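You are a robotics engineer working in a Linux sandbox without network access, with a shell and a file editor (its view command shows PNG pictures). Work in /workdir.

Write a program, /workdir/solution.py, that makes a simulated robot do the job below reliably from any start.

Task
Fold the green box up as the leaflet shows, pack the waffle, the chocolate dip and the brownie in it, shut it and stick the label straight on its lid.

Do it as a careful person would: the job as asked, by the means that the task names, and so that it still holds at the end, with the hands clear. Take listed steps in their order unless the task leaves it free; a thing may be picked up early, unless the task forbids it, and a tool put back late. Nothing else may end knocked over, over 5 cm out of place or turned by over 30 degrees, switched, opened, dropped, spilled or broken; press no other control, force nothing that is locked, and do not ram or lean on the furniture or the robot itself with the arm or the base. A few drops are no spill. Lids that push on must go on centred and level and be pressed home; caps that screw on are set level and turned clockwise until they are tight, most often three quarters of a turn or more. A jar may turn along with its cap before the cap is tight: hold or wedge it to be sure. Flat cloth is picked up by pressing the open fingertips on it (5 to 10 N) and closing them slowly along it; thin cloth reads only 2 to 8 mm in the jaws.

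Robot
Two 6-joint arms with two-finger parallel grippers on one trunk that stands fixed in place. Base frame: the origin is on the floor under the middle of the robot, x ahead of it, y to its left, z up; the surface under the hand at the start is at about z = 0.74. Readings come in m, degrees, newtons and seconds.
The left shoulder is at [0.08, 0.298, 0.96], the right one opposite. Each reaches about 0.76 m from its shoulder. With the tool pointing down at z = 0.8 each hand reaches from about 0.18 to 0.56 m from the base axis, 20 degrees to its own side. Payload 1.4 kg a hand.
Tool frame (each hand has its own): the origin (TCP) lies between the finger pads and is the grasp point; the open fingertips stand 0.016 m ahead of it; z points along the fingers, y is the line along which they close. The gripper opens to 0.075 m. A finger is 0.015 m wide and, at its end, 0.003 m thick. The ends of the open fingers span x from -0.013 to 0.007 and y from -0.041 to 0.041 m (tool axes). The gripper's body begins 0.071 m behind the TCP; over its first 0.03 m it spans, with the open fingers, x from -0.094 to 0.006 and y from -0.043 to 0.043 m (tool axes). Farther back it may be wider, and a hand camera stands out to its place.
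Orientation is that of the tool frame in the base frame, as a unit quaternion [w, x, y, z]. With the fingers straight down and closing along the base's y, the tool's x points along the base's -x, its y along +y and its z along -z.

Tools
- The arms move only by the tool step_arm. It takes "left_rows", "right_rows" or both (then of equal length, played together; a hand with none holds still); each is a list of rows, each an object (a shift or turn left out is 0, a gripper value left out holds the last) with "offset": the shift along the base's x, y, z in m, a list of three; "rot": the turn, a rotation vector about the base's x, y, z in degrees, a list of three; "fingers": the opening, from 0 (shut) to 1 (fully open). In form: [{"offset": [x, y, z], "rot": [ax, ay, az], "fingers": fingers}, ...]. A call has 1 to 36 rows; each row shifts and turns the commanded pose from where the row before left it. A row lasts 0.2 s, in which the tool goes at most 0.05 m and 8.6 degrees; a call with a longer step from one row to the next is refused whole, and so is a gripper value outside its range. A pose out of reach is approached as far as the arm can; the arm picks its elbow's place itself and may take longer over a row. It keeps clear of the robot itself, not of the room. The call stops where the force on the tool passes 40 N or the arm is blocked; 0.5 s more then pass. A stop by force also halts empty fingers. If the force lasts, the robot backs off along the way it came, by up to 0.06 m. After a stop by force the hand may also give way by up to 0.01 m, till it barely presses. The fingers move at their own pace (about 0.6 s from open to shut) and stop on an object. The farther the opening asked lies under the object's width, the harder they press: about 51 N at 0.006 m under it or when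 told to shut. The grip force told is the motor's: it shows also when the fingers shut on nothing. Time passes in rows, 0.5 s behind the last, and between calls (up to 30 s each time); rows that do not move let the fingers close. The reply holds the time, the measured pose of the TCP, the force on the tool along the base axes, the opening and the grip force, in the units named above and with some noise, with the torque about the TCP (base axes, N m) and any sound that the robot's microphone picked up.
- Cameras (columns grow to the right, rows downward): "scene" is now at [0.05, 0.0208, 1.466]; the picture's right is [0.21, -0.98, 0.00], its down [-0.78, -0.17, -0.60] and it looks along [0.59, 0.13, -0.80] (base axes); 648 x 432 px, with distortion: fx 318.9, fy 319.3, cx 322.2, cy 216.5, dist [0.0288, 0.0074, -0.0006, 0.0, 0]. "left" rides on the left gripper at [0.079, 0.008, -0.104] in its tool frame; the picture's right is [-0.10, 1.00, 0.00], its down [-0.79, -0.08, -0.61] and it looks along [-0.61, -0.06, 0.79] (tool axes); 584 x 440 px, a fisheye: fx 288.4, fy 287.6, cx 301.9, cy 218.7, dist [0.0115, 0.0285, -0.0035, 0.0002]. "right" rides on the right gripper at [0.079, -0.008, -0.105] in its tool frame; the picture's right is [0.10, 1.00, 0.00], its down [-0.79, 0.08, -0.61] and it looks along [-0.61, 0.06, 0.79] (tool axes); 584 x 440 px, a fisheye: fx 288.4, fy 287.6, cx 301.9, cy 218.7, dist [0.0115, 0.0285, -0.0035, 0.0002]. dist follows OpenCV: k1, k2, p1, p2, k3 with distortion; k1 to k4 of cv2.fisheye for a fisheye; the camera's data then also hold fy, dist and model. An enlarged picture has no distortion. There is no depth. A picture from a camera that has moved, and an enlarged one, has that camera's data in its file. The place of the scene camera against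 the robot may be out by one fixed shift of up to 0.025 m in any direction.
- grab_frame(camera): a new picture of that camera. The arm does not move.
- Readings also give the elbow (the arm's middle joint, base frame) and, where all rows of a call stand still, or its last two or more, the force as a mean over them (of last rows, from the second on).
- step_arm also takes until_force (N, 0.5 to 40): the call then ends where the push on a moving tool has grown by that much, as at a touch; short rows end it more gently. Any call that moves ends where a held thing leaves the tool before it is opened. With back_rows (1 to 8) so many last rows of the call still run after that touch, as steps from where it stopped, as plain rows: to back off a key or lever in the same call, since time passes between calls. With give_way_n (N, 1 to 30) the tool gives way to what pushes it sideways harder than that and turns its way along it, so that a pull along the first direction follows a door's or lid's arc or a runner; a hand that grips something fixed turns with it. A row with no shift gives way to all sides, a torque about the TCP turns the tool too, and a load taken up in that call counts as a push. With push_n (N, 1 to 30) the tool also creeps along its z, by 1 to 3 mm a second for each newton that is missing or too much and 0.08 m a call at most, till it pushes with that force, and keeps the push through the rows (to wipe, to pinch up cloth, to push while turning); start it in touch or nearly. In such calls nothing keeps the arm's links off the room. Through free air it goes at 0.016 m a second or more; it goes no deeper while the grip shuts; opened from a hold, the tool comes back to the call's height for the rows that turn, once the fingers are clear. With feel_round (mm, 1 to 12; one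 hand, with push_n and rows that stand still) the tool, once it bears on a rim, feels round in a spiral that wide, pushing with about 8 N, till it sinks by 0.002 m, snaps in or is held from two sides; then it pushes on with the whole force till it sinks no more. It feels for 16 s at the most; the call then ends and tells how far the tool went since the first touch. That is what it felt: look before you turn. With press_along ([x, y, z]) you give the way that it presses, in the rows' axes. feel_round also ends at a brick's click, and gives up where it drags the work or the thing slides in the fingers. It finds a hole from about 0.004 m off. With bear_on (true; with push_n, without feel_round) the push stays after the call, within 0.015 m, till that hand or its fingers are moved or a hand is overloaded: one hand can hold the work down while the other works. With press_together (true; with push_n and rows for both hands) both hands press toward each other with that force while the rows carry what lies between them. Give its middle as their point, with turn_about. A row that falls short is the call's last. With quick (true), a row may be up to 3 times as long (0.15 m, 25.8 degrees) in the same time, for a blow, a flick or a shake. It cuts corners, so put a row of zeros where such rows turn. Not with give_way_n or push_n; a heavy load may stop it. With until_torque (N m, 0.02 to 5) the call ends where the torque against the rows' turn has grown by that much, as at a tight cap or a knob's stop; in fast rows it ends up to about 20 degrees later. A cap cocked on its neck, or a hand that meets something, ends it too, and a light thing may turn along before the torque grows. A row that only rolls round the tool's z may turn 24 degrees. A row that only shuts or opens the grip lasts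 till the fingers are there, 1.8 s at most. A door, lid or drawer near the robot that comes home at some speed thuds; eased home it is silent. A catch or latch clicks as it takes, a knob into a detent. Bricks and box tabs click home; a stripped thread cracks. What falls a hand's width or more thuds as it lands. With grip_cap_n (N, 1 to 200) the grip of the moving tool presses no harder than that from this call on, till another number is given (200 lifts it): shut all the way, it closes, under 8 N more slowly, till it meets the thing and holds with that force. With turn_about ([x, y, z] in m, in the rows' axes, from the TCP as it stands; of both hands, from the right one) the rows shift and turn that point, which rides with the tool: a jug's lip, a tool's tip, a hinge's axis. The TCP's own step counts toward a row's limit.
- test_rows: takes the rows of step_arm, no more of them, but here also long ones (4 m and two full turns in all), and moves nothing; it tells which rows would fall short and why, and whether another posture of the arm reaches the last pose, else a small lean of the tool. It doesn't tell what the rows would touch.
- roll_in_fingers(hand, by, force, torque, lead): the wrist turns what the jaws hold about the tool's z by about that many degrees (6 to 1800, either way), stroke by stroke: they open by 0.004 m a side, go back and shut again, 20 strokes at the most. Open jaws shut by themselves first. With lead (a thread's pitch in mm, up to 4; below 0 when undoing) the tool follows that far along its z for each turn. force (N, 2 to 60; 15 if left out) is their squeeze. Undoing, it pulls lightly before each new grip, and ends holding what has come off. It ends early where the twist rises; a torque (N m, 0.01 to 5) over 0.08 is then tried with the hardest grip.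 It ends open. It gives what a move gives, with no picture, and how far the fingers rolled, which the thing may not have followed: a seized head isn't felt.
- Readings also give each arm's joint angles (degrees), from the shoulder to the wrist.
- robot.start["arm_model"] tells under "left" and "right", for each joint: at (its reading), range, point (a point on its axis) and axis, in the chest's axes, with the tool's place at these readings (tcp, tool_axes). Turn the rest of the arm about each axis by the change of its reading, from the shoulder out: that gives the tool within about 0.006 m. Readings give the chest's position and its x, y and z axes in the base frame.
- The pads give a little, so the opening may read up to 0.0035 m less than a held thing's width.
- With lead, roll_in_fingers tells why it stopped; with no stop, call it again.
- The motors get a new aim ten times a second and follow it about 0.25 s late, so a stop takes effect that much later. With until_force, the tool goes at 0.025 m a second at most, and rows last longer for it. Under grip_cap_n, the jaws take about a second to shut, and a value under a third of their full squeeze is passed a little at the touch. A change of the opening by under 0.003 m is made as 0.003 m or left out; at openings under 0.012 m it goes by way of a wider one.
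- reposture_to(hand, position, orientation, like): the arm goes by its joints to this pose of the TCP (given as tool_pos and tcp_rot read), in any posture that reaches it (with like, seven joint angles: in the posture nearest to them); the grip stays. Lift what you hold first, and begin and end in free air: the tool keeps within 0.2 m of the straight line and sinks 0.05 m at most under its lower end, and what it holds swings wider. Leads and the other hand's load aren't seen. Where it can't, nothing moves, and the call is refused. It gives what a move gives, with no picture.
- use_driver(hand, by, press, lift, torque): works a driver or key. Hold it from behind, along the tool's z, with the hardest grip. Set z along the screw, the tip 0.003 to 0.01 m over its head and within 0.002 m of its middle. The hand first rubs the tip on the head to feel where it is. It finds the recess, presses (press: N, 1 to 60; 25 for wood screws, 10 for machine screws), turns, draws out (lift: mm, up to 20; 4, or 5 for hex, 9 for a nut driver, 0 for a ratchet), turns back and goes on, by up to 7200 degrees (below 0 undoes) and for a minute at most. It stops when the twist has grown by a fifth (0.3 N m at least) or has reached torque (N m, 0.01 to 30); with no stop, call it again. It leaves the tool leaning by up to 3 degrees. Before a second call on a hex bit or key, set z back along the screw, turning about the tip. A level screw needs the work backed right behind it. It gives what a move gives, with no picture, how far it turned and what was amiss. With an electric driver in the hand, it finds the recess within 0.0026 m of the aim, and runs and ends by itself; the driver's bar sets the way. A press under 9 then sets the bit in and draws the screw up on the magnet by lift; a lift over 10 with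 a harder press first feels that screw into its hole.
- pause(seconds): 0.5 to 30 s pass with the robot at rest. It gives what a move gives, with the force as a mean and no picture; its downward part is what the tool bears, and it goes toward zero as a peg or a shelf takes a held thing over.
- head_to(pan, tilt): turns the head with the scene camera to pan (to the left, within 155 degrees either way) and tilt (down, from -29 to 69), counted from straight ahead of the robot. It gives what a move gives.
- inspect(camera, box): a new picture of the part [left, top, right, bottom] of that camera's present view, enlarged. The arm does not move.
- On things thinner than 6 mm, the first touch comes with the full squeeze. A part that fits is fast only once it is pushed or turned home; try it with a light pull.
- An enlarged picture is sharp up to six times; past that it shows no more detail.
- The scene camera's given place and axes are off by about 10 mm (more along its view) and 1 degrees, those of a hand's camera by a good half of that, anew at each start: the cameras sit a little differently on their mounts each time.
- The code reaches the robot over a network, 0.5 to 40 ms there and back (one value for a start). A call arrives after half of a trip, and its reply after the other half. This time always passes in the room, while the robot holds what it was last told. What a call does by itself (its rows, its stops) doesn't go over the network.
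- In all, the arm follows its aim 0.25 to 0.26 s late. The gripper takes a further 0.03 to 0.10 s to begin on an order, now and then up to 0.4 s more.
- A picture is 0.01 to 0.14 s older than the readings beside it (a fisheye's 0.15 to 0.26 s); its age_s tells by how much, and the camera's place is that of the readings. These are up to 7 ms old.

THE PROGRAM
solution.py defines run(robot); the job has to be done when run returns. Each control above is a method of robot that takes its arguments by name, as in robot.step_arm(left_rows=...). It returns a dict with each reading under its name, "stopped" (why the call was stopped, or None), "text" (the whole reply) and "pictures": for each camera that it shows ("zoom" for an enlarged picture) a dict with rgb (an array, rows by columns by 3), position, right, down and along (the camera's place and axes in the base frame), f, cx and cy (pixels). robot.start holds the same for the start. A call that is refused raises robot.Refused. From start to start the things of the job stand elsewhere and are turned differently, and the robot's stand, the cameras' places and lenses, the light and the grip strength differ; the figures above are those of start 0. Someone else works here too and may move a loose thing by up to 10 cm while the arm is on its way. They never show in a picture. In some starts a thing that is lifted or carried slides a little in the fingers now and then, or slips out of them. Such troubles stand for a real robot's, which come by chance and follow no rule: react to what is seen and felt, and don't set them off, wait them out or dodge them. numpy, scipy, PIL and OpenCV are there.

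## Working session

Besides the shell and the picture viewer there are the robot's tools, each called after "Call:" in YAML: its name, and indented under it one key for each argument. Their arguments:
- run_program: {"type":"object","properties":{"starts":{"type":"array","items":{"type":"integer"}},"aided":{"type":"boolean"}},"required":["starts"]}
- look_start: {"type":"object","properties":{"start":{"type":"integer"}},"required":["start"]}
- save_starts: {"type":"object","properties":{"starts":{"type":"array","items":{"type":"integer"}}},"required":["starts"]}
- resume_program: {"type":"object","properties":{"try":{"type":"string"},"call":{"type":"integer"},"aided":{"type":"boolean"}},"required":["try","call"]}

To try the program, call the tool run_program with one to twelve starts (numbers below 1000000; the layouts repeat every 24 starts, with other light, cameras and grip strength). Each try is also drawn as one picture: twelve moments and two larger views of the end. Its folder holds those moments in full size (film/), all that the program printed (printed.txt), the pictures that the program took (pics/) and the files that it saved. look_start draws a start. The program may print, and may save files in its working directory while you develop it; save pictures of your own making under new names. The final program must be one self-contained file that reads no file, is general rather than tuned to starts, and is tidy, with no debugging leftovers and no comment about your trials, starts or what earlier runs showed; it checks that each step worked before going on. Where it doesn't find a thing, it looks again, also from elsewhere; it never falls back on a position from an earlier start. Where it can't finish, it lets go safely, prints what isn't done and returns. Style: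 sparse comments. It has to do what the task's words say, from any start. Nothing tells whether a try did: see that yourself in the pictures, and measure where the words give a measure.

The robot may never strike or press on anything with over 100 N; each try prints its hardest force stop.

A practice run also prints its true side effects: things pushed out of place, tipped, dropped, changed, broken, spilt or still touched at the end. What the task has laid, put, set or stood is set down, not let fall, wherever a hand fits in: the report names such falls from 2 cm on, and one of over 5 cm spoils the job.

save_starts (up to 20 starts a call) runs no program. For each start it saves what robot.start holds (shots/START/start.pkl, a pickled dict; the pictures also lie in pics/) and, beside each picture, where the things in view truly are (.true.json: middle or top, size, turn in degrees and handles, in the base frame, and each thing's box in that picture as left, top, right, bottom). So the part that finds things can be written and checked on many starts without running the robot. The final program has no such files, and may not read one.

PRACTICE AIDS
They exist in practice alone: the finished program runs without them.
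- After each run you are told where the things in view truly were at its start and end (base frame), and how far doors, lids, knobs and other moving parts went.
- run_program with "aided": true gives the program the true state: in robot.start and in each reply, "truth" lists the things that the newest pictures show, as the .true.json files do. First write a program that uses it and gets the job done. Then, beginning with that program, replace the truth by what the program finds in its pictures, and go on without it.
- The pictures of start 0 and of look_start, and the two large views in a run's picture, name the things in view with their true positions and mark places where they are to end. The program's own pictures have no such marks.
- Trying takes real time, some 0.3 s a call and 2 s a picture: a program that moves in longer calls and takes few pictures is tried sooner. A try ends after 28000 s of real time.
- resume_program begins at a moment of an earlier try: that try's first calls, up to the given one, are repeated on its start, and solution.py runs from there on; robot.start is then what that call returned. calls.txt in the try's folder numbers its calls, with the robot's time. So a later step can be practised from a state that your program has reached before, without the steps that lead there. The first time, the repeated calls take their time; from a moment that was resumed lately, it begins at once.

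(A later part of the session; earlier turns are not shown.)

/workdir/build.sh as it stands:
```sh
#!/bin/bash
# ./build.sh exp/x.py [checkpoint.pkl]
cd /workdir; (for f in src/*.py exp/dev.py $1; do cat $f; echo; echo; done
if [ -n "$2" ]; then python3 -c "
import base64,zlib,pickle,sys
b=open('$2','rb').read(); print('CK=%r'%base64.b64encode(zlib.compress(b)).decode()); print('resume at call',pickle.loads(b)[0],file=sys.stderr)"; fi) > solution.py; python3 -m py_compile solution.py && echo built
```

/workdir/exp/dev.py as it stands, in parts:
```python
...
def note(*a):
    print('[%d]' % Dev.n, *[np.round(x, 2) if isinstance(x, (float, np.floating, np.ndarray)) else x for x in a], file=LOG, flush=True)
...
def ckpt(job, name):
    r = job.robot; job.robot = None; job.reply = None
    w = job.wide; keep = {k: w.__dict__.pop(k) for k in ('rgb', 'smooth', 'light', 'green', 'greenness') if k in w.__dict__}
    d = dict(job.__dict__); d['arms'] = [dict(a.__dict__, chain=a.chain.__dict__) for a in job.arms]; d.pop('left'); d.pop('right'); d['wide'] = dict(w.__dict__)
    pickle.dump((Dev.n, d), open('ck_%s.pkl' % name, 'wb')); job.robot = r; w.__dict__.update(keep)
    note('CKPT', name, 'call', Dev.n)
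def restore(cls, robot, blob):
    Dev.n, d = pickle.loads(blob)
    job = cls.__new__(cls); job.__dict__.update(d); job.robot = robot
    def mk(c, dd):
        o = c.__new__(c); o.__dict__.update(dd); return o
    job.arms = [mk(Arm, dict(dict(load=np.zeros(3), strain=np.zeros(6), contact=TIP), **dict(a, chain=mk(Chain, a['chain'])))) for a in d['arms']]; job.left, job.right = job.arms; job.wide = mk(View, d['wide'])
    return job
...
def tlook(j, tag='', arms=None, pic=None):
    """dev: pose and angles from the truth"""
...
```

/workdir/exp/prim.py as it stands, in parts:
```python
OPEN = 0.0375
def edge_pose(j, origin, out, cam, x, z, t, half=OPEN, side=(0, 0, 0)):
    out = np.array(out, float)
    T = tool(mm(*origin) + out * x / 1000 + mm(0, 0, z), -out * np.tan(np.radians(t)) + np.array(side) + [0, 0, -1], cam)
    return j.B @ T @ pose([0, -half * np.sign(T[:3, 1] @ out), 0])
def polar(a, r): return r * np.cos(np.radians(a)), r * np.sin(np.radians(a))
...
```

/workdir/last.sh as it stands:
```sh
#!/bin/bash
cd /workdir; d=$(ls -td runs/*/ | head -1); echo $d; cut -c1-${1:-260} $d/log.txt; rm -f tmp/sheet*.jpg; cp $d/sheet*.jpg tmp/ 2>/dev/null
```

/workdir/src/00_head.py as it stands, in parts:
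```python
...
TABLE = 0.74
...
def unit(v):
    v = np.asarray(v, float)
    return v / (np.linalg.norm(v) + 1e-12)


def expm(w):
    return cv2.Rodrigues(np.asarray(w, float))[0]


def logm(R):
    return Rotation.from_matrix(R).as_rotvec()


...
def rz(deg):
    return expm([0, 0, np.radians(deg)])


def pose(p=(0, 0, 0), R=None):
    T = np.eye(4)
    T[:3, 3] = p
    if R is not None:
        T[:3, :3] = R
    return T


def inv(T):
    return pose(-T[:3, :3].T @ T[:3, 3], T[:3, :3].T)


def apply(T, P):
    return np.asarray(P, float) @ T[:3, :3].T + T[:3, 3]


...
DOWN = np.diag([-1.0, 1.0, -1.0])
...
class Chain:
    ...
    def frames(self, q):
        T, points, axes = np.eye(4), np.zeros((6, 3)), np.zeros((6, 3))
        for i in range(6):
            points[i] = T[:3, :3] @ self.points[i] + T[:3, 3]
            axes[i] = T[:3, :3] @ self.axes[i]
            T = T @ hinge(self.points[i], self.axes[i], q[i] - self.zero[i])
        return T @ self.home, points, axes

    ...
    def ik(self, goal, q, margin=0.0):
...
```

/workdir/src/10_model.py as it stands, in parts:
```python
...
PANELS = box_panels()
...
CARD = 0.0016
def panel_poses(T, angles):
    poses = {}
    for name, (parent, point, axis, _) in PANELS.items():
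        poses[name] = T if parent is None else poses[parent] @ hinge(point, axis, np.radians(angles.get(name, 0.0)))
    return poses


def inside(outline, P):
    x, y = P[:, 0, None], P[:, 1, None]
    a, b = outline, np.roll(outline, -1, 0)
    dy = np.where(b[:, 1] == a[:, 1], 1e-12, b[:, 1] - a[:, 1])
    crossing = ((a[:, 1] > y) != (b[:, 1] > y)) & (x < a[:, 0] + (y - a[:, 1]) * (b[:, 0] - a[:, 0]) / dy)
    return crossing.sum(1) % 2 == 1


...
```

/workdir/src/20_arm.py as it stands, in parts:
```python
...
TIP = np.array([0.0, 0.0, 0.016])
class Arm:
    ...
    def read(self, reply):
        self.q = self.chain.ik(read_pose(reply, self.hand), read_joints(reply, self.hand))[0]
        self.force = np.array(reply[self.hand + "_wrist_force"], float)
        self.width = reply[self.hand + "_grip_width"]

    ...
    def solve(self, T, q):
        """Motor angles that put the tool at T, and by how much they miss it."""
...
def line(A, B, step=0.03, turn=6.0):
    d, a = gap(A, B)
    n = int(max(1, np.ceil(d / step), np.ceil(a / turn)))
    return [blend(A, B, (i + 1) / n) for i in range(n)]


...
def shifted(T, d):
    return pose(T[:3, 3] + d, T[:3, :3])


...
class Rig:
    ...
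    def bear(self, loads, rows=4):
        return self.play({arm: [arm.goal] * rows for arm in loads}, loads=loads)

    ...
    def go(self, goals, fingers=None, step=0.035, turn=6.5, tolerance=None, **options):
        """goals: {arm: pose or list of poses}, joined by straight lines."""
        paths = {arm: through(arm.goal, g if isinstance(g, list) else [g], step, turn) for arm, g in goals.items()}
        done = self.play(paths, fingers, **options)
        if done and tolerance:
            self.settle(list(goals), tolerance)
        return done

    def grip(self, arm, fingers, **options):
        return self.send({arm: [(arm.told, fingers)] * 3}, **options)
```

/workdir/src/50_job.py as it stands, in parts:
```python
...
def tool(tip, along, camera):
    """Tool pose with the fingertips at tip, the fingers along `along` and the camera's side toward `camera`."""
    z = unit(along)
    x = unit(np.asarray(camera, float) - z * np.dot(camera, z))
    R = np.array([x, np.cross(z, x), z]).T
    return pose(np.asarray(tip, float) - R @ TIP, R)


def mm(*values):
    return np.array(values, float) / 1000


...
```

View /workdir/tmp/sheet0.jpg

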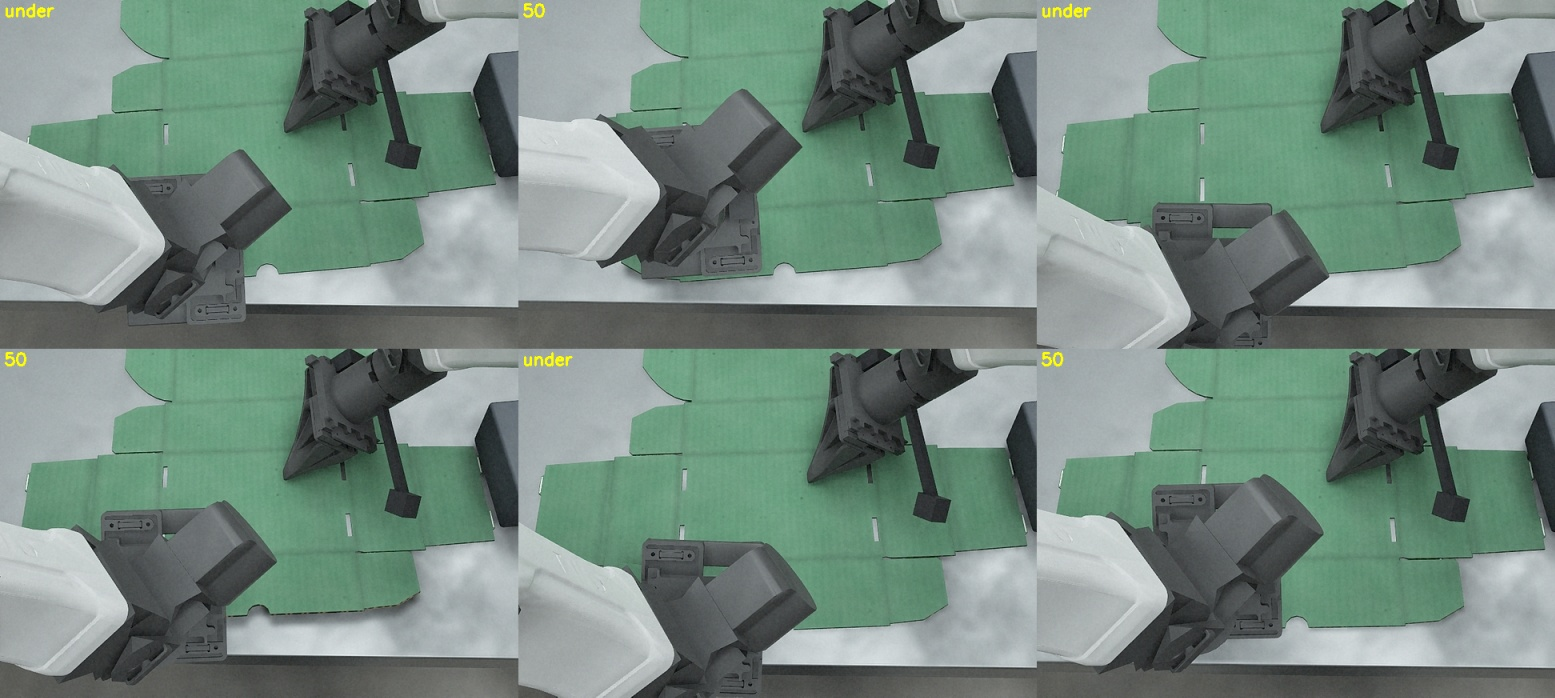

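```bash
cd /workdir
cat > tmp/off.py <<'E'
# offline helpers: exec(open('tmp/off.py').read())
import glob, pickle, os, sys
os.chdir('/workdir/tmp')
for f in sorted(glob.glob('/workdir/src/*.py')) + ['/workdir/exp/dev.py', '/workdir/exp/prim.py']: exec(open(f).read())
os.chdir('/workdir')
def load(p): return restore(globals().get('Job', Cell), None, open(p, 'rb').read())
def boxpts(x0, x1, y0, y1, z0, z1, d=8):
    g = np.stack(np.meshgrid(*[np.linspace(a, b, max(2, int((b - a) / d) + 1)) for a, b in ((x0, x1), (y0, y1), (z0, z1))]), -1).reshape(-1, 3)
    return g[np.any((g == g.min(0)) | (g == g.max(0)), 1)]
def hand_parts(h):
    parts = {}
    for s, n in ((-1, 'f-'), (1, 'f+')):
        P = []
        for z in np.arange(16, -72, -3.0):
            b = 16 - z; x0 = -1 - b * 0.9; t = 3 + 0.25 * b
            for x in np.linspace(x0, 7, int((7 - x0) / 4) + 2):
                P += [(x, s * h, z), (x, s * min(h + t, max(43, h + 3.5)), z)]
        parts[n] = np.array(P)
    parts['body'] = np.r_[boxpts(-94, 6, -43, 43, -101, -71), boxpts(-78, -8, -35, 35, -200, -101)]
    parts['cam'] = np.r_[boxpts(66, 94, -22, 22, -120, -92, 6), np.linspace([0, 0, -135], [75, 0, -112], 14)]
    return {k: v / 1000 for k, v in parts.items()}
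def seg_dist(P, a, b):
    t = np.clip((P - a) @ (b - a) / max((b - a) @ (b - a), 1e-12), 0, 1); return np.linalg.norm(P - a - t[:, None] * (b - a), axis=1)
def panel_dist(P, T, outline):
    Q = apply(inv(T), P); z = np.abs(Q[:, 2] + CARD / 2)
    e = np.min([seg_dist(Q[:, :2], a[:2], b[:2]) for a, b in zip(outline, np.roll(outline, -1, 0))], 0)
    return np.hypot(z, np.where(inside(outline, Q), 0, e)) - CARD / 2
def clearance(T, h, B, angles, limit=12, skip=()):
    out = []; poses = panel_poses(B, angles)
    for n, P in hand_parts(h).items():
        P = apply(T, P); d = (P[:, 2].min() - TABLE) * 1000
        if d < limit: out.append('%s/table %.0f' % (n, d))
        for k, (_, _, _, o) in PANELS.items():
            if k in skip or apply(poses[k], o)[:, 2].max() < TABLE + 0.004: continue
            d = panel_dist(P, poses[k], o).min() * 1000
            if d < limit: out.append('%s/%s %.0f' % (n, k, d))
    return ', '.join(out)
def reach(arm, T, q=None):
    q, miss = arm.solve(T, arm.aim if q is None else q)
    m = np.degrees(np.minimum(q - arm.chain.low, arm.chain.high - q))
    return q, ('OK ' if miss < 0.001 else 'MISS%.0f ' % (miss * 1000)) + 'j%d:%.0f' % (m[3:].argmin() + 4, m[3:].min())
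def draw(B, angles, hands, size=300, scale=0.75, centre=(0, 20, 90)):
    ims = []
    for ax in (np.array([[1, 0, 0], [0, 0, -1]]), np.array([[0, 1, 0], [0, 0, -1]]), np.array([[1, 0, 0], [0, -1, 0]])):
        im = np.full((size, int(size * 1.4), 3), 255, np.uint8)
        px = lambda P: np.round((apply(inv(B), P) * 1000 - centre) @ ax.T * scale + [size * 0.7, size / 2]).astype(np.int32)
        for k, T in panel_poses(B, angles).items(): cv2.polylines(im, [px(apply(T, PANELS[k][3]))], True, (0, 140, 0))
        for c, (T, h) in zip(((200, 0, 0), (0, 0, 200)), hands):
            for n, P in hand_parts(h).items(): cv2.polylines(im, [cv2.convexHull(px(apply(T, P)))], True, c)
        ims.append(im)
    return np.hstack(ims)
E
cat > tmp/r1.py <<'E'
exec(open('/workdir/tmp/off.py').read())
j=load('runs/022_start0/ck_ear.pkl'); L,R=j.arms
print(np.degrees(R.chain.low),np.degrees(R.chain.high))
for x in (0.30,0.35,0.40,0.45,0.50,0.55,0.6):
    row=[]
    for y in (-0.1,-0.2,-0.3):
      best=None
      for lean in range(0,-70,-2):
        T=tool([x,y,0.775],[np.sin(np.radians(lean)),0,-np.cos(np.radians(lean))],[-1,0,0])
        q,m=R.solve(T,R.solve(pose([x,y,0.8],DOWN),R.aim)[0])
        if m<0.001: best=lean
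      fw=None
      for lean in range(0,95,3):
        T=tool([x,y,0.79],[np.sin(np.radians(lean)),0,-np.cos(np.radians(lean))],[-1,0,-0.01]); 
        q,m=R.solve(T,q if lean else R.solve(pose([x,y,0.8],DOWN),R.aim)[0])
        if m<0.001: fw=lean
      row.append((best,fw))
    print(x,row)
E
python3 tmp/r1.py
```

```text
[-148.  -88.    2.  -88.    2. -118.] [173. 118. 175.  88. 178. 118.]
0.3 [(-40, 78), (-44, 51), (-46, 42)]
0.35 [(-30, 75), (-36, 63), (-38, 54)]
0.4 [(-22, 75), (-26, 66), (-28, 63)]
0.45 [(-12, 78), (-18, 72), (-18, 69)]
0.5 [(0, 81), (-8, 75), (-8, 72)]
0.55 [(None, None), (None, None), (None, 78)]
0.6 [(None, 21), (None, 15), (None, None)]
```

```bash
cd /workdir && cat >> exp/prim.py <<'E'
def on_panel(j, name, angles, tip, along, cam):
    return panel_poses(j.B, angles)[name] @ tool(mm(*tip), along, cam)
def arc_load(j, T, origin, axis, torque):
    """force at the tip that gives this torque about a crease"""
    a = j.B[:3, :3] @ unit(axis); r = apply(T, TIP) - apply(j.B, mm(*origin)); r = r - a * (r @ a)
    return torque * np.cross(a, r) / (r @ r)
E
cat > exp/e12.py <<'E'
def lift_front(j, arm):
    s=arm.side; w=55; g=np.radians(25)
    P=lambda f: on_panel(j,'fear'+'LR'[s>0],{'front':f,'fearL':w,'fearR':w},(s*126,-92,-0.8),(-s*np.cos(g),np.sin(g),0),(0,-1,0))
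    T=P(0); low=T[:3,1]*np.sign(-T[2,1])*0.015
    tip=apply(inv(j.B),apply(T,TIP)+low)*1000
    at=lambda x,z: shifted(T,j.B[:3,:3]@mm(s*(100+x)-tip[0],0,z-tip[2]))
    return [at(70,45),at(68,4)],[at(50,4),at(40,7),T],P
def experiment(j):
    L,R=j.arms
    box=[[-170,-160,0],[170,-160,0],[-170,60,120],[170,60,120]]
    a,b,P=lift_front(j,L)
    j.go({L:a},0.4,tolerance=0.0015); j.go({L:b},step=0.006); tlook(j,'around',[L],box)
    j.grip(L,0.0); tlook(j,'pinched',[L])
    for f in (20,40,60):
        j.go({L:[P(f-10),P(f)]},turn=4,loads={L:arc_load(j,P(f),(0,-61.6,0),(-1,0,0),0.2)}); tlook(j,'f%d'%f,[L],box if f==60 else None)
    j.go({L:[P(50),P(40),P(28)]},turn=5,loads={L:[0,0,0]}); j.grip(L,0.4)
    j.go({L:L.goal@pose([0,0,-0.05])}); tlook(j,'rel',[L],box)
    if j.angles['front']<8: return
    ckpt(j,'front20')
    def G(x,z,t=28,u=-120,h=OPEN): return edge_pose(j,(u,-61.6,0),(0,-1,0),(-1,0,0),x,z,t,h)
    def A(a,r,t): return G(*polar(a,r),t,-40,0)
    def arc(angles,r,t,torque): j.go({L:[A(a,r,t) for a in angles]},step=0.008,loads={L:arc_load(j,A(angles[-1],r,t),(0,-61.6,0),(-1,0,0),torque)})
    j.go({L:[G(95,70,25,-40,0),G(82,6,25,-40,0)]},0.0); j.go({L:[G(55,6,25,-40,0)]},step=0.006); tlook(j,'under',[L])
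    arc((15,30),52,25,0.25);arc((45,60),52,25,0.3); tlook(j,'60',[L],box)
    arc((75,90),50,22,0.3);tlook(j,'90',[L]); arc((105,120),50,22,0.3); tlook(j,'120',[L],box)
    arc((135,150),48,15,0.3);tlook(j,'150',[L]); arc((165,175),48,15,0.3); tlook(j,'175',[L]); j.bear({L:[0,0,-12]}); tlook(j,'flat',[L],box)
    j.bear({L:[0,0,0]}); j.go({L:[A(a,50,15) for a in range(165,60,-15)]+[G(40,90,0,-40,0)]},step=0.015); tlook(j,'rel',[L],box)
E
cat > tmp/r2.py <<'E'
exec(open('/workdir/tmp/off.py').read()); exec(open('exp/e12.py').read())
j=load('runs/022_start0/ck_ear.pkl'); L,R=j.arms
a,b,P=lift_front(j,L); q=None
for T in a+b: q,m=reach(L,T,q); print(m,clearance(T,15,j.B,{'fearL':14}))
for f in (0,20,40,60): q,m=reach(L,P(f),q); print(f,m,clearance(P(f),1,j.B,{'fearL':55,'front':f}))
E
python3 tmp/r2.py; ./build.sh "exp/prim.py exp/e12.py" runs/022_start0/ck_ear.pkl
```

```text
OK j5:61 
OK j4:48 f-/fearL 8, f+/table 1
OK j4:46 f+/table 1, f+/fearL 0
OK j4:47 f+/table 4, f+/fearL -1
OK j4:49 f+/table 10, f+/fearL 1
0 OK j4:49 f-/fearL 0, f+/fearL 0
20 OK j5:60 f-/fearL 0, f+/fearL 0
40 OK j5:53 f-/fearL 0, f+/fearL 0
60 OK j4:34 f-/fearL 0, f+/fearL 0
builtresume at call 77
```

Call:
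resume_program:
  try: "runs/022_start0"
  call: 77
  aided: true

```text
start 0: the program ran to its end; ended at 120 s after 19 calls; force stops 0; side effects: waffle box is still touched; picture: runs/024_start0/film.png
truly, at the start (base frame, m): green box middle [0.432, 0.085, 0.741], turned -76.0 degrees; waffle middle [0.457, 0.403, 0.749], turned 129.0 degrees; green box inside top [0.435, 0.086, 0.743], turned -76.0 degrees; chocolate dip middle [0.32, 0.573, 0.748], turned -28.0 degrees; brownie middle [0.336, 0.398, 0.748], turned 170.0 degrees; label middle [0.402, -0.283, 0.815], turned -84.0 degrees; label feeder middle [0.439, -0.279, 0.777], turned -84.0 degrees; green box left inner wall middle [0.379, 0.29, 0.741], turned to 0.0 degrees (shut 90.0, open 0.0); green box left front ear middle [0.309, 0.185, 0.741], turned to -0.0 degrees (shut 90.0, open 0.0); green box left wall top middle [0.388, 0.255, 0.741], turned to 0.0 degrees (shut 90.0, open 0.0); green box left outer wall middle [0.397, 0.219, 0.741], turned to 0.0 degrees (shut 90.0, open 0.0); green box left back ear middle [0.491, 0.233, 0.741], turned to 0.0 degrees (shut 90.0, open 0.0); green box front wall middle [0.339, 0.062, 0.741], turned to 0.0 degrees (shut 90.0, open 0.0); green box right inner wall middle [0.485, -0.119, 0.741], turned to 0.0 degrees (shut 90.0, open 0.0); green box back wall middle [0.524, 0.109, 0.741], turned to -0.0 degrees (shut 90.0, open 0.0); green box right front ear middle [0.372, -0.062, 0.741], turned to -0.0 degrees (shut 90.0, open 0.0)
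truly, at the end (base frame, m): green box middle [0.407, 0.027, 0.741], turned -84.0 degrees; waffle middle [0.457, 0.403, 0.749], turned 129.0 degrees; green box inside top [0.411, 0.028, 0.743], turned -84.0 degrees; chocolate dip middle [0.32, 0.573, 0.748], turned -28.0 degrees; brownie middle [0.336, 0.398, 0.748], turned 170.0 degrees; label middle [0.402, -0.283, 0.815], turned -84.0 degrees; green box back wall middle [0.502, 0.037, 0.741], turned to 0.0 degrees (shut 90.0, open 0.0); green box right outer wall middle [0.421, -0.109, 0.741], turned to 0.0 degrees (shut 90.0, open 0.0); green box right back ear middle [0.513, -0.09, 0.742], turned to 0.0 degrees (shut 90.0, open 0.0); green box front wall middle [0.312, 0.018, 0.741], turned to -0.0 degrees (shut 90.0, open 0.0); green box right wall top middle [0.424, -0.147, 0.742], turned to 0.1 degrees (shut 90.0, open 0.0); green box right front ear middle [0.326, -0.109, 0.742], turned to 0.0 degrees (shut 90.0, open 0.0); green box left front ear middle [0.301, 0.144, 0.748], turned to 13.9 degrees (shut 90.0, open 0.0); green box left outer wall middle [0.394, 0.164, 0.741], turned to -0.0 degrees (shut 90.0, open 0.0); green box left wall top middle [0.39, 0.201, 0.742], turned to 0.1 degrees (shut 90.0, open 0.0); green box lid middle [0.596, 0.046, 0.741], turned to -0.0 degrees (shut 90.0, open 0.0)
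truly, parts that move: green box left inner wall turns from 90 (shut) to 0 (open) degrees: 0 at the start, 0 to 0 on the way, -0 at the end; green box left front ear turns from 90 (shut) to 0 (open) degrees: -0 at the start, -0 to 13.9 on the way, 13.9 at the end; green box left wall top turns from 90 (shut) to 0 (open) degrees: 0 at the start, 0 to 0.1 on the way, 0.1 at the end; green box left outer wall turns from 90 (shut) to 0 (open) degrees: 0 at the start, 0 to 0 on the way, -0 at the end; green box left back ear turns from 90 (shut) to 0 (open) degrees: 0 at the start, 0 to 0 on the way, 0 at the end; green box front wall turns from 90 (shut) to 0 (open) degrees: 0 at the start, 0 to 0 on the way, -0 at the end; green box right inner wall turns from 90 (shut) to 0 (open) degrees: 0 at the start, 0 to 0 on the way, 0 at the end; green box back wall turns from 90 (shut) to 0 (open) degrees: -0 at the start, -0 to -0 on the way, 0 at the end
```

```bash
cd /workdir && ./last.sh
```

```text
runs/024_start0/
[78] TEXT ["left hand out of reach, approached as far as the arm can: row 6 (row 6: the arm would meet the robot's body; short by 0.004 m and 5.0 degrees)"]
[79] TEXT ["left hand out of reach, approached as far as the arm can: row 1 (row 1: the arm would meet the robot's body; short by 0.014 m and 3.0 degrees)"]
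[84] around box [0.407, 0.027, 0.741] -84 tilt 0 | feL=14 l tip [-114.1  -77.3   68.5] err [ 1.5 14.7 47.6] F [-1.  0. -2.] w30
[86] pinched box [0.407, 0.027, 0.741] -84 tilt 0 | feL=14 l tip [-114.   -76.8   68.5] err [ 1.5 15.2 47.7] F [-0.  1. -3.] w0
[88] f20 box [0.407, 0.027, 0.741] -84 tilt 0 | feL=14 l tip [-106.5  -37.3   93.6] err [ 9.1 45.7 63.6] F [ 0. -3.  0.] w0
[90] f40 box [0.407, 0.027, 0.741] -84 tilt 0 | feL=14 l tip [-108.   -26.6   96.3] err [ 7.6 44.8 60.8] F [ 0. -3. -0.] w0
[92] f60 box [0.407, 0.027, 0.741] -84 tilt 0 | feL=14 l tip [-109.6  -18.6   92.3] err [ 6.  40.1 55.5] F [ 1. -4.  0.] w0
[96] rel box [0.407, 0.027, 0.741] -84 tilt 0 | feL=14 l tip [-134.5  -49.6  132.2] err [ 7.  30.3 56.9] F [ 1. -0. -2.] w30
[96] CKPT end call 96
```

```bash
cd /workdir && cat > exp/m1.py <<'E'
def rows_to(A, poses):
    rows=[]
    for T in poses:
        rows.append({'offset':(T[:3,3]-A[:3,3]).tolist(),'rot':np.degrees(logm(T[:3,:3]@A[:3,:3].T)).tolist()}); A=T
    return rows
def experiment(j):
    L,R=j.arms; rng=np.random.default_rng(0); data=[]; t0=time.time()
    def rand_R(side):
        a=rng.uniform(0,2*np.pi); t=rng.uniform(0,75)
        return expm(np.radians(t)*np.array([np.cos(a),np.sin(a),0]))@rz(rng.uniform(-120,120))@DOWN
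    def feasible(arm,poses):
        q=arm.aim; n=0; qs=[]
        for T in poses:
            q,m=arm.chain.ik(T,q,0.03)
            if m>0.001: break
            qs.append(q)
        return qs
    while len(data)<350:
        arm=L; Rm=rand_R(-1)
        A=pose([0.42,rng.uniform(-0.1,0.45),rng.uniform(0.74,0.9)],Rm)
        pre=line(arm.told,A,0.08,15); scan=[shifted(A,[-0.01*i,0,0]) for i in range(1,31)]
        qs=feasible(arm,pre+scan)
        if len(qs)<len(pre)+5: continue
        poses=[A]+scan[:len(qs)-len(pre)]
        r=j.robot.test_rows(left_rows=rows_to(arm.told,poses))
        data.append(('body',poses,qs[len(pre)-1:],r['text']))
    note('t',time.time()-t0)
    while len(data)<800:
        z=lambda: rng.uniform(0.745,0.87)
        sl=lambda s: expm(np.radians([rng.uniform(-20,55)*s,rng.uniform(-50,15),0]))@rz(rng.uniform(-115,115))@DOWN
        x=rng.uniform(0.33,0.48); y=rng.uniform(-0.08,0.08)
        A=pose([x+rng.uniform(-.07,.07),y+0.17,z()],sl(-1)); C=pose([x+rng.uniform(-.07,.07),y-0.17,z()],sl(1))
        sa=[shifted(A,[0,-0.006*i,0]) for i in range(1,35)]; sc=[shifted(C,[0,0.006*i,0]) for i in range(1,35)]
        pa,pc=line(L.told,A,0.08,15),line(R.told,C,0.08,15)
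        qa,qc=feasible(L,pa+sa)[len(pa)-1:],feasible(R,pc+sc)[len(pc)-1:]
        n=min(len(qa),len(qc))
        if n<20: continue
        r=j.robot.test_rows(left_rows=rows_to(L.told,([A]+sa)[:n]),right_rows=rows_to(R.told,([C]+sc)[:n]))
        data.append(('arms',(([A]+sa)[:n],([C]+sc)[:n]),(qa[:n],qc[:n]),r['text']))
    note('t',time.time()-t0)
    pickle.dump(data,open('map.pkl','wb'))
    for d in data[:6]+data[350:356]: note(d[3])
E
./build.sh "exp/prim.py exp/m1.py" runs/006_start0/ck_cal.pkl
```

```text
builtresume at call 41
```

Call:
resume_program:
  try: "runs/006_start0"
  call: 41

```text
start 0: the program ran to its end; ended at 128 s after 800 calls; force stops 0; side effects: none; picture: runs/025_start0/film.png
truly, at the start (base frame, m): green box middle [0.432, 0.085, 0.741], turned -76.0 degrees; waffle middle [0.457, 0.403, 0.749], turned 129.0 degrees; green box inside top [0.435, 0.086, 0.743], turned -76.0 degrees; chocolate dip middle [0.32, 0.573, 0.748], turned -28.0 degrees; brownie middle [0.336, 0.398, 0.748], turned 170.0 degrees; label middle [0.402, -0.283, 0.815], turned -84.0 degrees; label feeder middle [0.439, -0.279, 0.777], turned -84.0 degrees; green box left inner wall middle [0.379, 0.29, 0.741], turned to 0.0 degrees (shut 90.0, open 0.0); green box left front ear middle [0.309, 0.185, 0.741], turned to -0.0 degrees (shut 90.0, open 0.0); green box left wall top middle [0.388, 0.255, 0.741], turned to 0.0 degrees (shut 90.0, open 0.0); green box left outer wall middle [0.397, 0.219, 0.741], turned to 0.0 degrees (shut 90.0, open 0.0); green box left back ear middle [0.491, 0.233, 0.741], turned to 0.0 degrees (shut 90.0, open 0.0); green box front wall middle [0.339, 0.062, 0.741], turned to 0.0 degrees (shut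 90.0, open 0.0); green box right inner wall middle [0.485, -0.119, 0.741], turned to 0.0 degrees (shut 90.0, open 0.0); green box back wall middle [0.524, 0.109, 0.741], turned to -0.0 degrees (shut 90.0, open 0.0); green box right front ear middle [0.372, -0.062, 0.741], turned to -0.0 degrees (shut 90.0, open 0.0)
truly, at the end (base frame, m): green box middle [0.432, 0.085, 0.741], turned -76.0 degrees; waffle middle [0.457, 0.403, 0.749], turned 129.0 degrees; green box inside top [0.435, 0.086, 0.743], turned -76.0 degrees; chocolate dip middle [0.32, 0.573, 0.748], turned -28.0 degrees; brownie middle [0.336, 0.398, 0.748], turned 170.0 degrees; label middle [0.402, -0.283, 0.815], turned -84.0 degrees; green box left inner wall middle [0.379, 0.29, 0.741], turned to 0.0 degrees (shut 90.0, open 0.0); label feeder middle [0.439, -0.279, 0.777], turned -84.0 degrees; green box left wall top middle [0.388, 0.255, 0.741], turned to 0.0 degrees (shut 90.0, open 0.0); green box left front ear middle [0.309, 0.185, 0.741], turned to -0.0 degrees (shut 90.0, open 0.0); green box left outer wall middle [0.397, 0.219, 0.741], turned to 0.0 degrees (shut 90.0, open 0.0); green box left back ear middle [0.491, 0.233, 0.741], turned to 0.0 degrees (shut 90.0, open 0.0)
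truly, parts that move: green box left inner wall turns from 90 (shut) to 0 (open) degrees: 0 at the start, 0 to 0 on the way, 0 at the end; green box left front ear turns from 90 (shut) to 0 (open) degrees: -0 at the start, -0 to -0 on the way, -0 at the end; green box left wall top turns from 90 (shut) to 0 (open) degrees: 0 at the start, 0 to 0 on the way, 0 at the end; green box left outer wall turns from 90 (shut) to 0 (open) degrees: 0 at the start, 0 to 0 on the way, 0 at the end; green box left back ear turns from 90 (shut) to 0 (open) degrees: 0 at the start, 0 to 0 on the way, 0 at the end; green box front wall turns from 90 (shut) to 0 (open) degrees: 0 at the start, 0 to 0 on the way, 0 at the end; green box right inner wall turns from 90 (shut) to 0 (open) degrees: 0 at the start, 0 to 0 on the way, 0 at the end; green box back wall turns from 90 (shut) to 0 (open) degrees: -0 at the start, -0 to -0 on the way, -0 at the end
```

```bash
cd /workdir && ./last.sh 500
```

```text
runs/025_start0/
[391] t 78.79
[841] t 214.66
[841] left hand would fall short: row 23, 24, 25, 26, 27, 28, 29, 30, 31 (row 23: the arm would meet the robot's body; short by 0.009 m and 0.0 degrees; no clear posture reaches the last pose from here)
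[841] every row is in reach
[841] left hand would fall short: row 24, 25, 26, 27, 28, 29, 30, 31 (row 24: the arm would meet the robot's body; short by 0.008 m and 0.0 degrees; no clear posture reaches the last pose from here)
[841] left hand would fall short: row 19, 20 (row 19: the arm would meet the robot's body; short by 0.01 m and 0.0 degrees; no clear posture reaches the last pose from here; it does with the tool turned by [0.0, 29.0, -6.0] degrees about the base axes)
[841] left hand would fall short: row 24, 25, 26, 27, 28, 29, 30, 31 (row 24: the arm would meet the robot's body; short by 0.013 m and 0.0 degrees; no clear posture reaches the last pose from here)
[841] left hand would fall short: row 21, 22, 23, 24, 25, 26, 27, 28, 29, 30, 31 (row 21: the arm would meet the robot's body; short by 0.005 m and 0.0 degrees; no clear posture reaches the last pose from here)
[841] every row is in reach
[841] every row is in reach
[841] every row is in reach
[841] every row is in reach
[841] every row is in reach
[841] every row is in reach
[841] CKPT end call 841
```

```bash
cd /workdir && cat > tmp/m2.py <<'E'
exec(open('/workdir/tmp/off.py').read())
import re, collections
j=load('runs/006_start0/ck_cal.pkl'); L,R=j.arms
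D=pickle.load(open('runs/025_start0/map.pkl','rb'))
cnt=collections.Counter(); pts=[]
for kind,poses,qs,text in D:
    m=re.search(r'\(row (\d+): ([^;]*); short by ([\d.]+) m and ([\d.]+)',text)
    cnt[kind,m.group(2) if m else text[:40]]+=1
    if kind=='body' and m and 'body' in m.group(2) and int(m.group(1))>1:
        k=int(m.group(1))-1; T=shifted(poses[k],[float(m.group(3)),0,0]); q=L.chain.ik(T,qs[k])[0]; pts.append((T,q))
print(cnt)
T,P,A=L.chain.frames(L.aim); print(np.round(apply(inv(T),P)*1000)); print(np.round(P,3).tolist())
for T,q in pts[:40]:
    _,P,_=L.chain.frames(q)
    print(np.round(apply(T,[0.079,0.008,-0.104])*1000),np.round(T[:3,3]*1000),np.round(apply(T,[-0.09,0,-0.086])*1000),np.round(P[4]*1000),np.round(P[3]*1000),np.round(np.degrees(q)))
pickle.dump(pts,open('tmp/bodypts.pkl','wb'))
E
python3 tmp/m2.py
```

```text
Counter({('arms', 'every row is in reach'): 326, ('body', "the arm would meet the robot's body"): 294, ('arms', 'the arm would meet the other arm'): 113, ('body', 'every row is in reach'): 56, ('arms', "the arm would meet the robot's body"): 11})
[[ 237.  -78.   70.]
 [ 217.  -73.   30.]
 [ 199.  -68. -234.]
 [ -44.   -0. -240.]
 [ -82.   11. -166.]
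 [ -44.    0. -131.]]
[[0.06, 0.3, 0.919], [0.075, 0.313, 0.96], [0.088, 0.324, 1.223], [0.279, 0.488, 1.233], [0.309, 0.514, 1.159], [0.28, 0.489, 1.123]]
[217.   3. 961.] [209. -91. 870.] [ 154. -155.  962.] [ 158. -131. 1043.] [ 145.  -74. 1102.] [ 77.  29.  96.  39. 102. -35.]
[136. 194. 936.] [198. 256. 838.] [269. 301. 931.] [ 274.  249. 1004.] [ 241.  257. 1080.] [ 13. -10. 147.  46.  99.  55.]
[211. 394. 902.] [250. 297. 824.] [211. 224. 917.] [209. 280. 997.] [ 140.  289. 1043.] [  8. -36. 171.  17.  83. -78.]
[109. 100. 893.] [203.  86. 803.] [271. 153. 883.] [241. 140. 970.] [ 193.  183. 1024.] [ 41.   1. 155.   1.  81.  66.]
[258. 316. 869.] [225. 219. 788.] [226. 151. 892.] [279. 195. 957.] [ 246.  211. 1033.] [ 26.   5. 148.  30.  75. -73.]
[120. 487. 788.] [231. 425. 820.] [223. 493. 924.] [151. 564. 885.] [161. 591. 964.] [ -71.   35.  126.   67.   31. -113.]
[193. 328. 841.] [319. 332. 806.] [338. 340. 929.] [284. 337. 989.] [ 209.  325. 1024.] [ -9.  -5. 161. -13.  86.  -1.]
[224. 296. 961.] [205. 389. 872.] [164. 455. 970.] [ 209.  423. 1048.] [ 170.  391. 1114.] [-40. -26. 149.  48.  96.  73.]
[192. 369. 905.] [219. 408. 783.] [249. 515. 838.] [264. 526. 918.] [ 251.  511. 1000.] [-48.  25. 131.  38.  80.  23.]
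[299. 166. 882.] [228. 209. 781.] [230. 317. 844.] [319. 299. 899.] [318. 299. 983.] [  0.  25. 139.  44.  73. 108.]
[173. 204. 896.] [244. 208. 786.] [247. 330. 810.] [240. 349. 900.] [186. 334. 962.] [-15.  17. 169. -20.  50.  64.]
[270. 279. 910.] [243. 259. 784.] [227. 141. 820.] [267. 120. 898.] [258. 128. 981.] [ 41.  26. 137.  37. 109. -57.]
[232. 320. 933.] [208. 385. 822.] [238. 485. 890.] [293. 471. 958.] [ 283.  464. 1041.] [-36.  16. 131.  53.  95.  52.]
[191. 325. 970.] [216. 269. 854.] [203. 163. 919.] [ 209.  165. 1006.] [ 177.  194. 1078.] [ 42. -16. 153.  41. 108. -44.]
[114. 370. 939.] [154. 438. 834.] [191. 521. 920.] [ 193.  513. 1000.] [ 172.  480. 1074.] [-58.  -3. 143.  40.  90.   7.]
[159. -27. 952.] [199.   7. 832.] [283.  75. 895.] [293.  23. 981.] [ 270.   49. 1057.] [ 50.  23. 116.  45.  76.  91.]
[294. 351. 849.] [220. 299. 754.] [232. 195. 821.] [313. 210. 876.] [314. 209. 960.] [ 20.  31. 136.  42.  93. -84.]
[193. 351. 796.] [316. 334. 755.] [344. 353. 875.] [294. 370. 936.] [225. 350. 980.] [-17.  14. 159. -24.  73. -10.]
[ 122.  120. 1012.] [165. 169. 898.] [180. 273. 965.] [ 191.  229. 1059.] [ 143.  255. 1123.] [ 28. -42. 153.  56.  82. 103.]
[283. 290. 926.] [221. 330. 818.] [200. 433. 884.] [276. 437. 947.] [ 271.  434. 1031.] [-32.  13. 138.  52.  84.  85.]
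[245. 246. 771.] [208. 124. 740.] [241.  99. 858.] [298. 162. 892.] [264. 182. 966.] [ 30.  26. 144.   9.  49. -63.]
[121. 366. 964.] [206. 439. 896.] [284. 344. 918.] [271. 278. 964.] [ 230.  282. 1037.] [  6.  -4. 156.  27. 153. -13.]
[ 243.  205. 1002.] [241. 162. 878.] [226. 282. 851.] [270. 330. 927.] [ 244.  326. 1006.] [ -8.   7. 155.  28.  34.  86.]
[191. 157. 844.] [268. 214. 755.] [275. 305. 840.] [263. 266. 926.] [200. 277. 980.] [  9.  10. 166. -18.  87.  74.]
[105. 159. 915.] [176. 136. 808.] [271. 133. 889.] [259. 117. 971.] [ 229.  144. 1045.] [ 43.   7. 142.  31.  84.  37.]
[207. 213. 986.] [205. 276. 872.] [177. 374. 943.] [ 218.  354. 1031.] [ 178.  340. 1103.] [-19. -30. 154.  54.  81.  85.]
[244. 288. 960.] [266. 291. 831.] [213. 179. 834.] [216. 140. 916.] [196. 160. 995.] [ 46.  12. 153.  23. 133. -61.]
[192. 350. 838.] [267. 448. 796.] [229. 504. 901.] [198. 463. 967.] [ 148.  404. 1001.] [-50.  -0. 166. -24.  76.  30.]
[158.  65. 912.] [199. 100. 793.] [281. 168. 857.] [296. 123. 941.] [ 270.  142. 1019.] [ 37.  18. 136.  32.  78.  78.]
[195. -33. 830.] [314.  22. 829.] [328. -38. 937.] [ 264. -117.  925.] [ 267. -122. 1008.] [ 64.  56.  71.  85. 143.  94.]
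[179. 136. 857.] [229. 255. 838.] [292. 231. 942.] [291. 126. 937.] [ 307.  114. 1018.] [ 37.  25. 124.  72. 127. 104.]
[175. 244. 853.] [260. 283. 762.] [335. 300. 860.] [324. 264. 934.] [ 280.  270. 1005.] [  8.  14. 146.  16. 101.  29.]
[191.  33. 783.] [318.  41. 752.] [335.  -3. 867.] [269. -52. 901.] [246. -13. 971.] [ 59.  41. 110.  24. 134.  52.]
[220. 422. 887.] [223. 437. 757.] [252. 315. 758.] [286. 291. 842.] [257. 292. 921.] [  2.  36. 153.  -1. 133. -69.]
[191. 428. 902.] [205. 312. 843.] [259. 280. 950.] [286. 365. 992.] [ 271.  361. 1074.] [-16.  -1. 141.  57.  66. -84.]
[139. 240. 904.] [210. 186. 808.] [274. 135. 902.] [258. 138. 982.] [ 223.  168. 1052.] [ 39.   1. 146.  28.  93.   4.]
[119. 353. 910.] [235. 353. 849.] [278. 318. 960.] [ 236.  312. 1030.] [ 167.  307. 1077.] [ -4. -33. 161.  24. 101. -14.]
[192. 324. 863.] [297. 402. 872.] [264. 409. 992.] [ 213.  359. 1031.] [ 135.  329. 1039.] [-21. -35. 172. -13.  98.  20.]
[152. 139. 896.] [201.  26. 851.] [250.  18. 966.] [ 236.   65. 1030.] [ 193.  123. 1073.] [ 53.  -0. 141.   8.  74.   6.]
[267. 203. 938.] [269. 269. 825.] [215. 358. 893.] [251. 329. 987.] [ 196.  321. 1050.] [ -9. -16. 160.  23.  83. 105.]
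```

```bash
cd /workdir && cat > tmp/m3.py <<'E'
exec(open('/workdir/tmp/off.py').read())
import re
j=load('runs/006_start0/ck_cal.pkl'); L,R=j.arms
pts=pickle.load(open('tmp/bodypts.pkl','rb'))
HP=np.array([(0,0,0),(3,38,12),(3,-38,12),(-45,0,-86),(-85,35,-86),(-85,-35,-86),(0,35,-86),(0,-35,-86),(79,0,-104),(-44,0,-140),(40,0,-120)])/1000
def spheres(arm,q):
    T,P,A=arm.chain.frames(q); return np.r_[apply(T,HP),P[[3,4]],[(P[3]*3+P[2])/4]]
grp=np.array([0,1,1,2,3,3,4,4,5,6,7,8,9,10])
S=np.array([spheres(L,q) for T,q in pts])
def dist(S,x):
    r=x[:11][grp]
    dx=S[...,0]-x[11]; dz=S[...,2]-x[12]
    box=np.where((dx>0)|(dz>0),np.hypot(np.maximum(dx,0),np.maximum(dz,0)),np.maximum(dx,dz))
    dx=np.hypot(S[...,0]-x[13],S[...,1]-0.3)-x[14]; dz=S[...,2]-x[15]
    cyl=np.where((dx>0)|(dz>0),np.hypot(np.maximum(dx,0),np.maximum(dz,0)),np.maximum(dx,dz))
    return np.minimum(box,cyl)-r
best=None
rng=np.random.default_rng(0)
for k in range(30):
    x0=np.r_[rng.uniform(0.01,0.05,11),rng.uniform(.1,.18),rng.uniform(.8,.93),0.06,rng.uniform(.05,.12),rng.uniform(.92,1.0)]
    f=least_squares(lambda x:np.r_[dist(S,x).min(1)*1000,(x[:11]-0.025)*30],x0,loss='soft_l1',f_scale=3)
    if best is None or f.cost<best.cost: best=f
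print(np.round(best.x*1000)); e=best.fun[:len(S)]; print(np.percentile(e,[2,10,25,50,75,90,98]),np.bincount(dist(S,best.x).argmin(1)))
D=pickle.load(open('runs/025_start0/map.pkl','rb')); A=[];C=[]
for kind,poses,qs,text in D:
    m=re.search(r'\(row (\d+): ([^;]*); short by ([\d.]+) m and ([\d.]+)',text)
    if kind=='arms' and m and 'other' in m.group(2) and int(m.group(1))>1:
        k=int(m.group(1))-1; A.append(spheres(L,qs[0][k])); C.append(spheres(R,qs[1][k]))
A,C=np.array(A),np.array(C); d=np.linalg.norm(A[:,:,None]-C[:,None],axis=-1)
g=lambda x:(d-x[grp][:,None]-x[grp][None]).reshape(len(d),-1)
f=least_squares(lambda x:np.r_[g(x).min(1)*1000,(x-0.03)*30],np.full(11,0.035),loss='soft_l1',f_scale=3)
print(np.round(f.x*1000),len(d),np.percentile(f.fun[:len(d)],[2,10,25,50,75,90,98]))
E
python3 tmp/m3.py
```

```text
[ -58.  -54.    1.  -31.  -33.  -39.  -35.  -53.  -25.  -19.   -5.  224.  911.   65.  118. 1064.]
[-24.7 -11.1  -4.2  -0.6   5.8   9.3  12.5] [ 0 47 51 32 13 20 19 17 78  0  0  4  4  9]
[ 17. -54.  -6.  16.   8.  14.  31.  10.  34.  46.  51.] 113 [-19.2 -11.3  -6.8  -0.1   6.5  15.2  31.4]
```

```bash
cd /workdir && cat >> tmp/off.py <<'E'
HP=np.array([(0,0,0),(3,38,12),(3,-38,12),(-45,0,-86),(-85,35,-86),(-85,-35,-86),(0,35,-86),(0,-35,-86),(79,0,-104),(-44,0,-140),(40,0,-120)])/1000
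GRP=np.array([0,1,1,2,3,3,4,4,5,6,7,8,9,10])
def spheres(arm,q):
    T,P,A=arm.chain.frames(q); return np.r_[apply(T,HP),P[[3,4]],[(P[3]*3+P[2])/4]]
def body_gap(arm,q):
    S=spheres(arm,q)*1000; r=np.array([-58,-54,1,-31,-33,-39,-35,-53,-25,-19,-5])[GRP]
    f=lambda dx,dz: np.where((dx>0)|(dz>0),np.hypot(np.maximum(dx,0),np.maximum(dz,0)),np.maximum(dx,dz))
    return (np.minimum(f(S[:,0]-224,S[:,2]-911),f(np.hypot(S[:,0]-65,np.abs(S[:,1])-300)-118,S[:,2]-1064))-r).min()
def arms_gap(L,ql,R,qr):
    r=np.array([17,5,15,16,8,14,31,10,34,46,51])[GRP]
    return (np.linalg.norm(spheres(L,ql)[:,None]-spheres(R,qr)[None],axis=-1)*1000-r[:,None]-r[None]).min()
def reach(arm, T, q=None):
    q, miss = arm.solve(T, arm.aim if q is None else q)
    m = np.degrees(np.minimum(q - arm.chain.low, arm.chain.high - q)); b = body_gap(arm, q)
    return q, ('OK ' if miss < 0.001 else 'MISS%.0f ' % (miss * 1000)) + 'j%d:%.0f' % (m[1:].argmin() + 2, m[1:].min()) + (' BODY%.0f' % b if b < 40 else '')
E
cat > tmp/r2.py <<'E'
exec(open('/workdir/tmp/off.py').read()); src=open('exp/e12.py').read()
j=load('runs/022_start0/ck_ear.pkl'); L,R=j.arms
for g in (25,12,0):
  exec(src.replace('np.radians(25)','np.radians(%d)'%g)); print('g',g)
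  a,b,P=lift_front(j,L); q=None; o=[]
  for T in a+b+[P(f) for f in (20,40,60)]: q,m=reach(L,T,q); o.append(m)
  print(o, arms_gap(L,q,R,R.aim), clearance(P(60),1,j.B,{'fearL':55,'front':60}))
E
python3 tmp/r2.py
```

```text
g 25
['OK j3:12 BODY-10', 'OK j3:10 BODY-10', 'OK j3:11 BODY-8', 'OK j3:11 BODY-8', 'OK j3:12 BODY-6', 'OK j3:32 BODY30', 'OK j5:53', 'OK j4:34'] 101.79928063334984 f-/fearL 0, f+/fearL 0
g 12
['OK j3:26 BODY9', 'OK j3:24 BODY9', 'OK j3:24 BODY10', 'OK j3:24 BODY11', 'OK j3:25 BODY12', 'OK j3:46', 'OK j4:44', 'OK j4:15'] 102.34031808609399 f-/fearL 0, f+/fearL 0, body/table 5
g 0
['OK j3:39 BODY30', 'OK j3:38 BODY30', 'OK j3:38 BODY32', 'OK j3:38 BODY33', 'OK j3:38 BODY34', 'OK j5:48', 'OK j4:25', 'MISS11 j4:0'] 97.2828137685133 f-/table 6, f-/fearL 0, f+/table -2, f+/fearL 0, body/table -20
```

```bash
cd /workdir && sed -i 's/np.radians(25)/np.radians(9)/; s/for f in (20,40,60)/for f in (18,36,54)/; s/f==60/f==54/; s/\[P(50),P(40),P(28)\]/[P(45),P(35),P(25)]/' exp/e12.py && ./build.sh "exp/prim.py exp/e12.py" runs/022_start0/ck_ear.pkl
```

```text
builtresume at call 77
```

Call:
resume_program:
  try: "runs/022_start0"
  call: 77
  aided: true

```text
start 0: the program ran to its end; ended at 139 s after 36 calls; force stops 0; side effects: waffle box is still touched; picture: runs/026_start0/film.png
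truly, at the start (base frame, m): green box middle [0.432, 0.085, 0.741], turned -76.0 degrees; waffle middle [0.457, 0.403, 0.749], turned 129.0 degrees; green box inside top [0.435, 0.086, 0.743], turned -76.0 degrees; chocolate dip middle [0.32, 0.573, 0.748], turned -28.0 degrees; brownie middle [0.336, 0.398, 0.748], turned 170.0 degrees; label middle [0.402, -0.283, 0.815], turned -84.0 degrees; label feeder middle [0.439, -0.279, 0.777], turned -84.0 degrees; green box left inner wall middle [0.379, 0.29, 0.741], turned to 0.0 degrees (shut 90.0, open 0.0); green box left front ear middle [0.309, 0.185, 0.741], turned to -0.0 degrees (shut 90.0, open 0.0); green box left wall top middle [0.388, 0.255, 0.741], turned to 0.0 degrees (shut 90.0, open 0.0); green box left outer wall middle [0.397, 0.219, 0.741], turned to 0.0 degrees (shut 90.0, open 0.0); green box left back ear middle [0.491, 0.233, 0.741], turned to 0.0 degrees (shut 90.0, open 0.0); green box front wall middle [0.339, 0.062, 0.741], turned to 0.0 degrees (shut 90.0, open 0.0); green box right inner wall middle [0.485, -0.119, 0.741], turned to 0.0 degrees (shut 90.0, open 0.0); green box back wall middle [0.524, 0.109, 0.741], turned to -0.0 degrees (shut 90.0, open 0.0); green box right front ear middle [0.372, -0.062, 0.741], turned to -0.0 degrees (shut 90.0, open 0.0)
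truly, at the end (base frame, m): green box middle [0.427, 0.034, 0.741], turned -96.0 degrees; waffle middle [0.457, 0.403, 0.749], turned 129.0 degrees; green box inside top [0.431, 0.033, 0.743], turned -96.0 degrees; chocolate dip middle [0.32, 0.573, 0.748], turned -28.0 degrees; brownie middle [0.336, 0.398, 0.748], turned 170.0 degrees; label middle [0.402, -0.283, 0.815], turned -84.0 degrees; green box back wall middle [0.523, 0.024, 0.742], turned to 0.0 degrees (shut 90.0, open 0.0); green box front wall middle [0.348, 0.042, 0.77], turned to 58.1 degrees (shut 90.0, open 0.0); green box right outer wall middle [0.414, -0.103, 0.742], turned to 0.6 degrees (shut 90.0, open 0.0); green box right back ear middle [0.508, -0.102, 0.742], turned to 1.3 degrees (shut 90.0, open 0.0); green box left front ear middle [0.372, 0.164, 0.776], turned to 27.1 degrees (shut 90.0, open 0.0); green box right wall top middle [0.41, -0.14, 0.742], turned to 0.1 degrees (shut 90.0, open 0.0); green box right front ear middle [0.336, -0.085, 0.769], turned to 0.0 degrees (shut 90.0, open 0.0); green box lid middle [0.616, 0.015, 0.742], turned to -0.0 degrees (shut 90.0, open 0.0); green box right inner wall middle [0.406, -0.177, 0.743], turned to 0.0 degrees (shut 90.0, open 0.0); green box left outer wall middle [0.441, 0.171, 0.742], turned to 0.0 degrees (shut 90.0, open 0.0)
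truly, parts that move: green box left inner wall turns from 90 (shut) to 0 (open) degrees: 0 at the start, 0 to 0 on the way, -0 at the end; green box left front ear turns from 90 (shut) to 0 (open) degrees: -0 at the start, -0 to 55.8 on the way, 27.1 at the end; green box left wall top turns from 90 (shut) to 0 (open) degrees: 0 at the start, 0 to 3.9 on the way, 3.7 at the end; green box left outer wall turns from 90 (shut) to 0 (open) degrees: 0 at the start, -5.2 to 0 on the way, 0 at the end; green box left back ear turns from 90 (shut) to 0 (open) degrees: 0 at the start, 0 to 0 on the way, 0 at the end; green box front wall turns from 90 (shut) to 0 (open) degrees: 0 at the start, 0 to 102.9 on the way, 58.1 at the end; green box right inner wall turns from 90 (shut) to 0 (open) degrees: 0 at the start, 0 to 0 on the way, 0 at the end; green box back wall turns from 90 (shut) to 0 (open) degrees: -0 at the start, -0 to 0.2 on the way, 0 at the end
```

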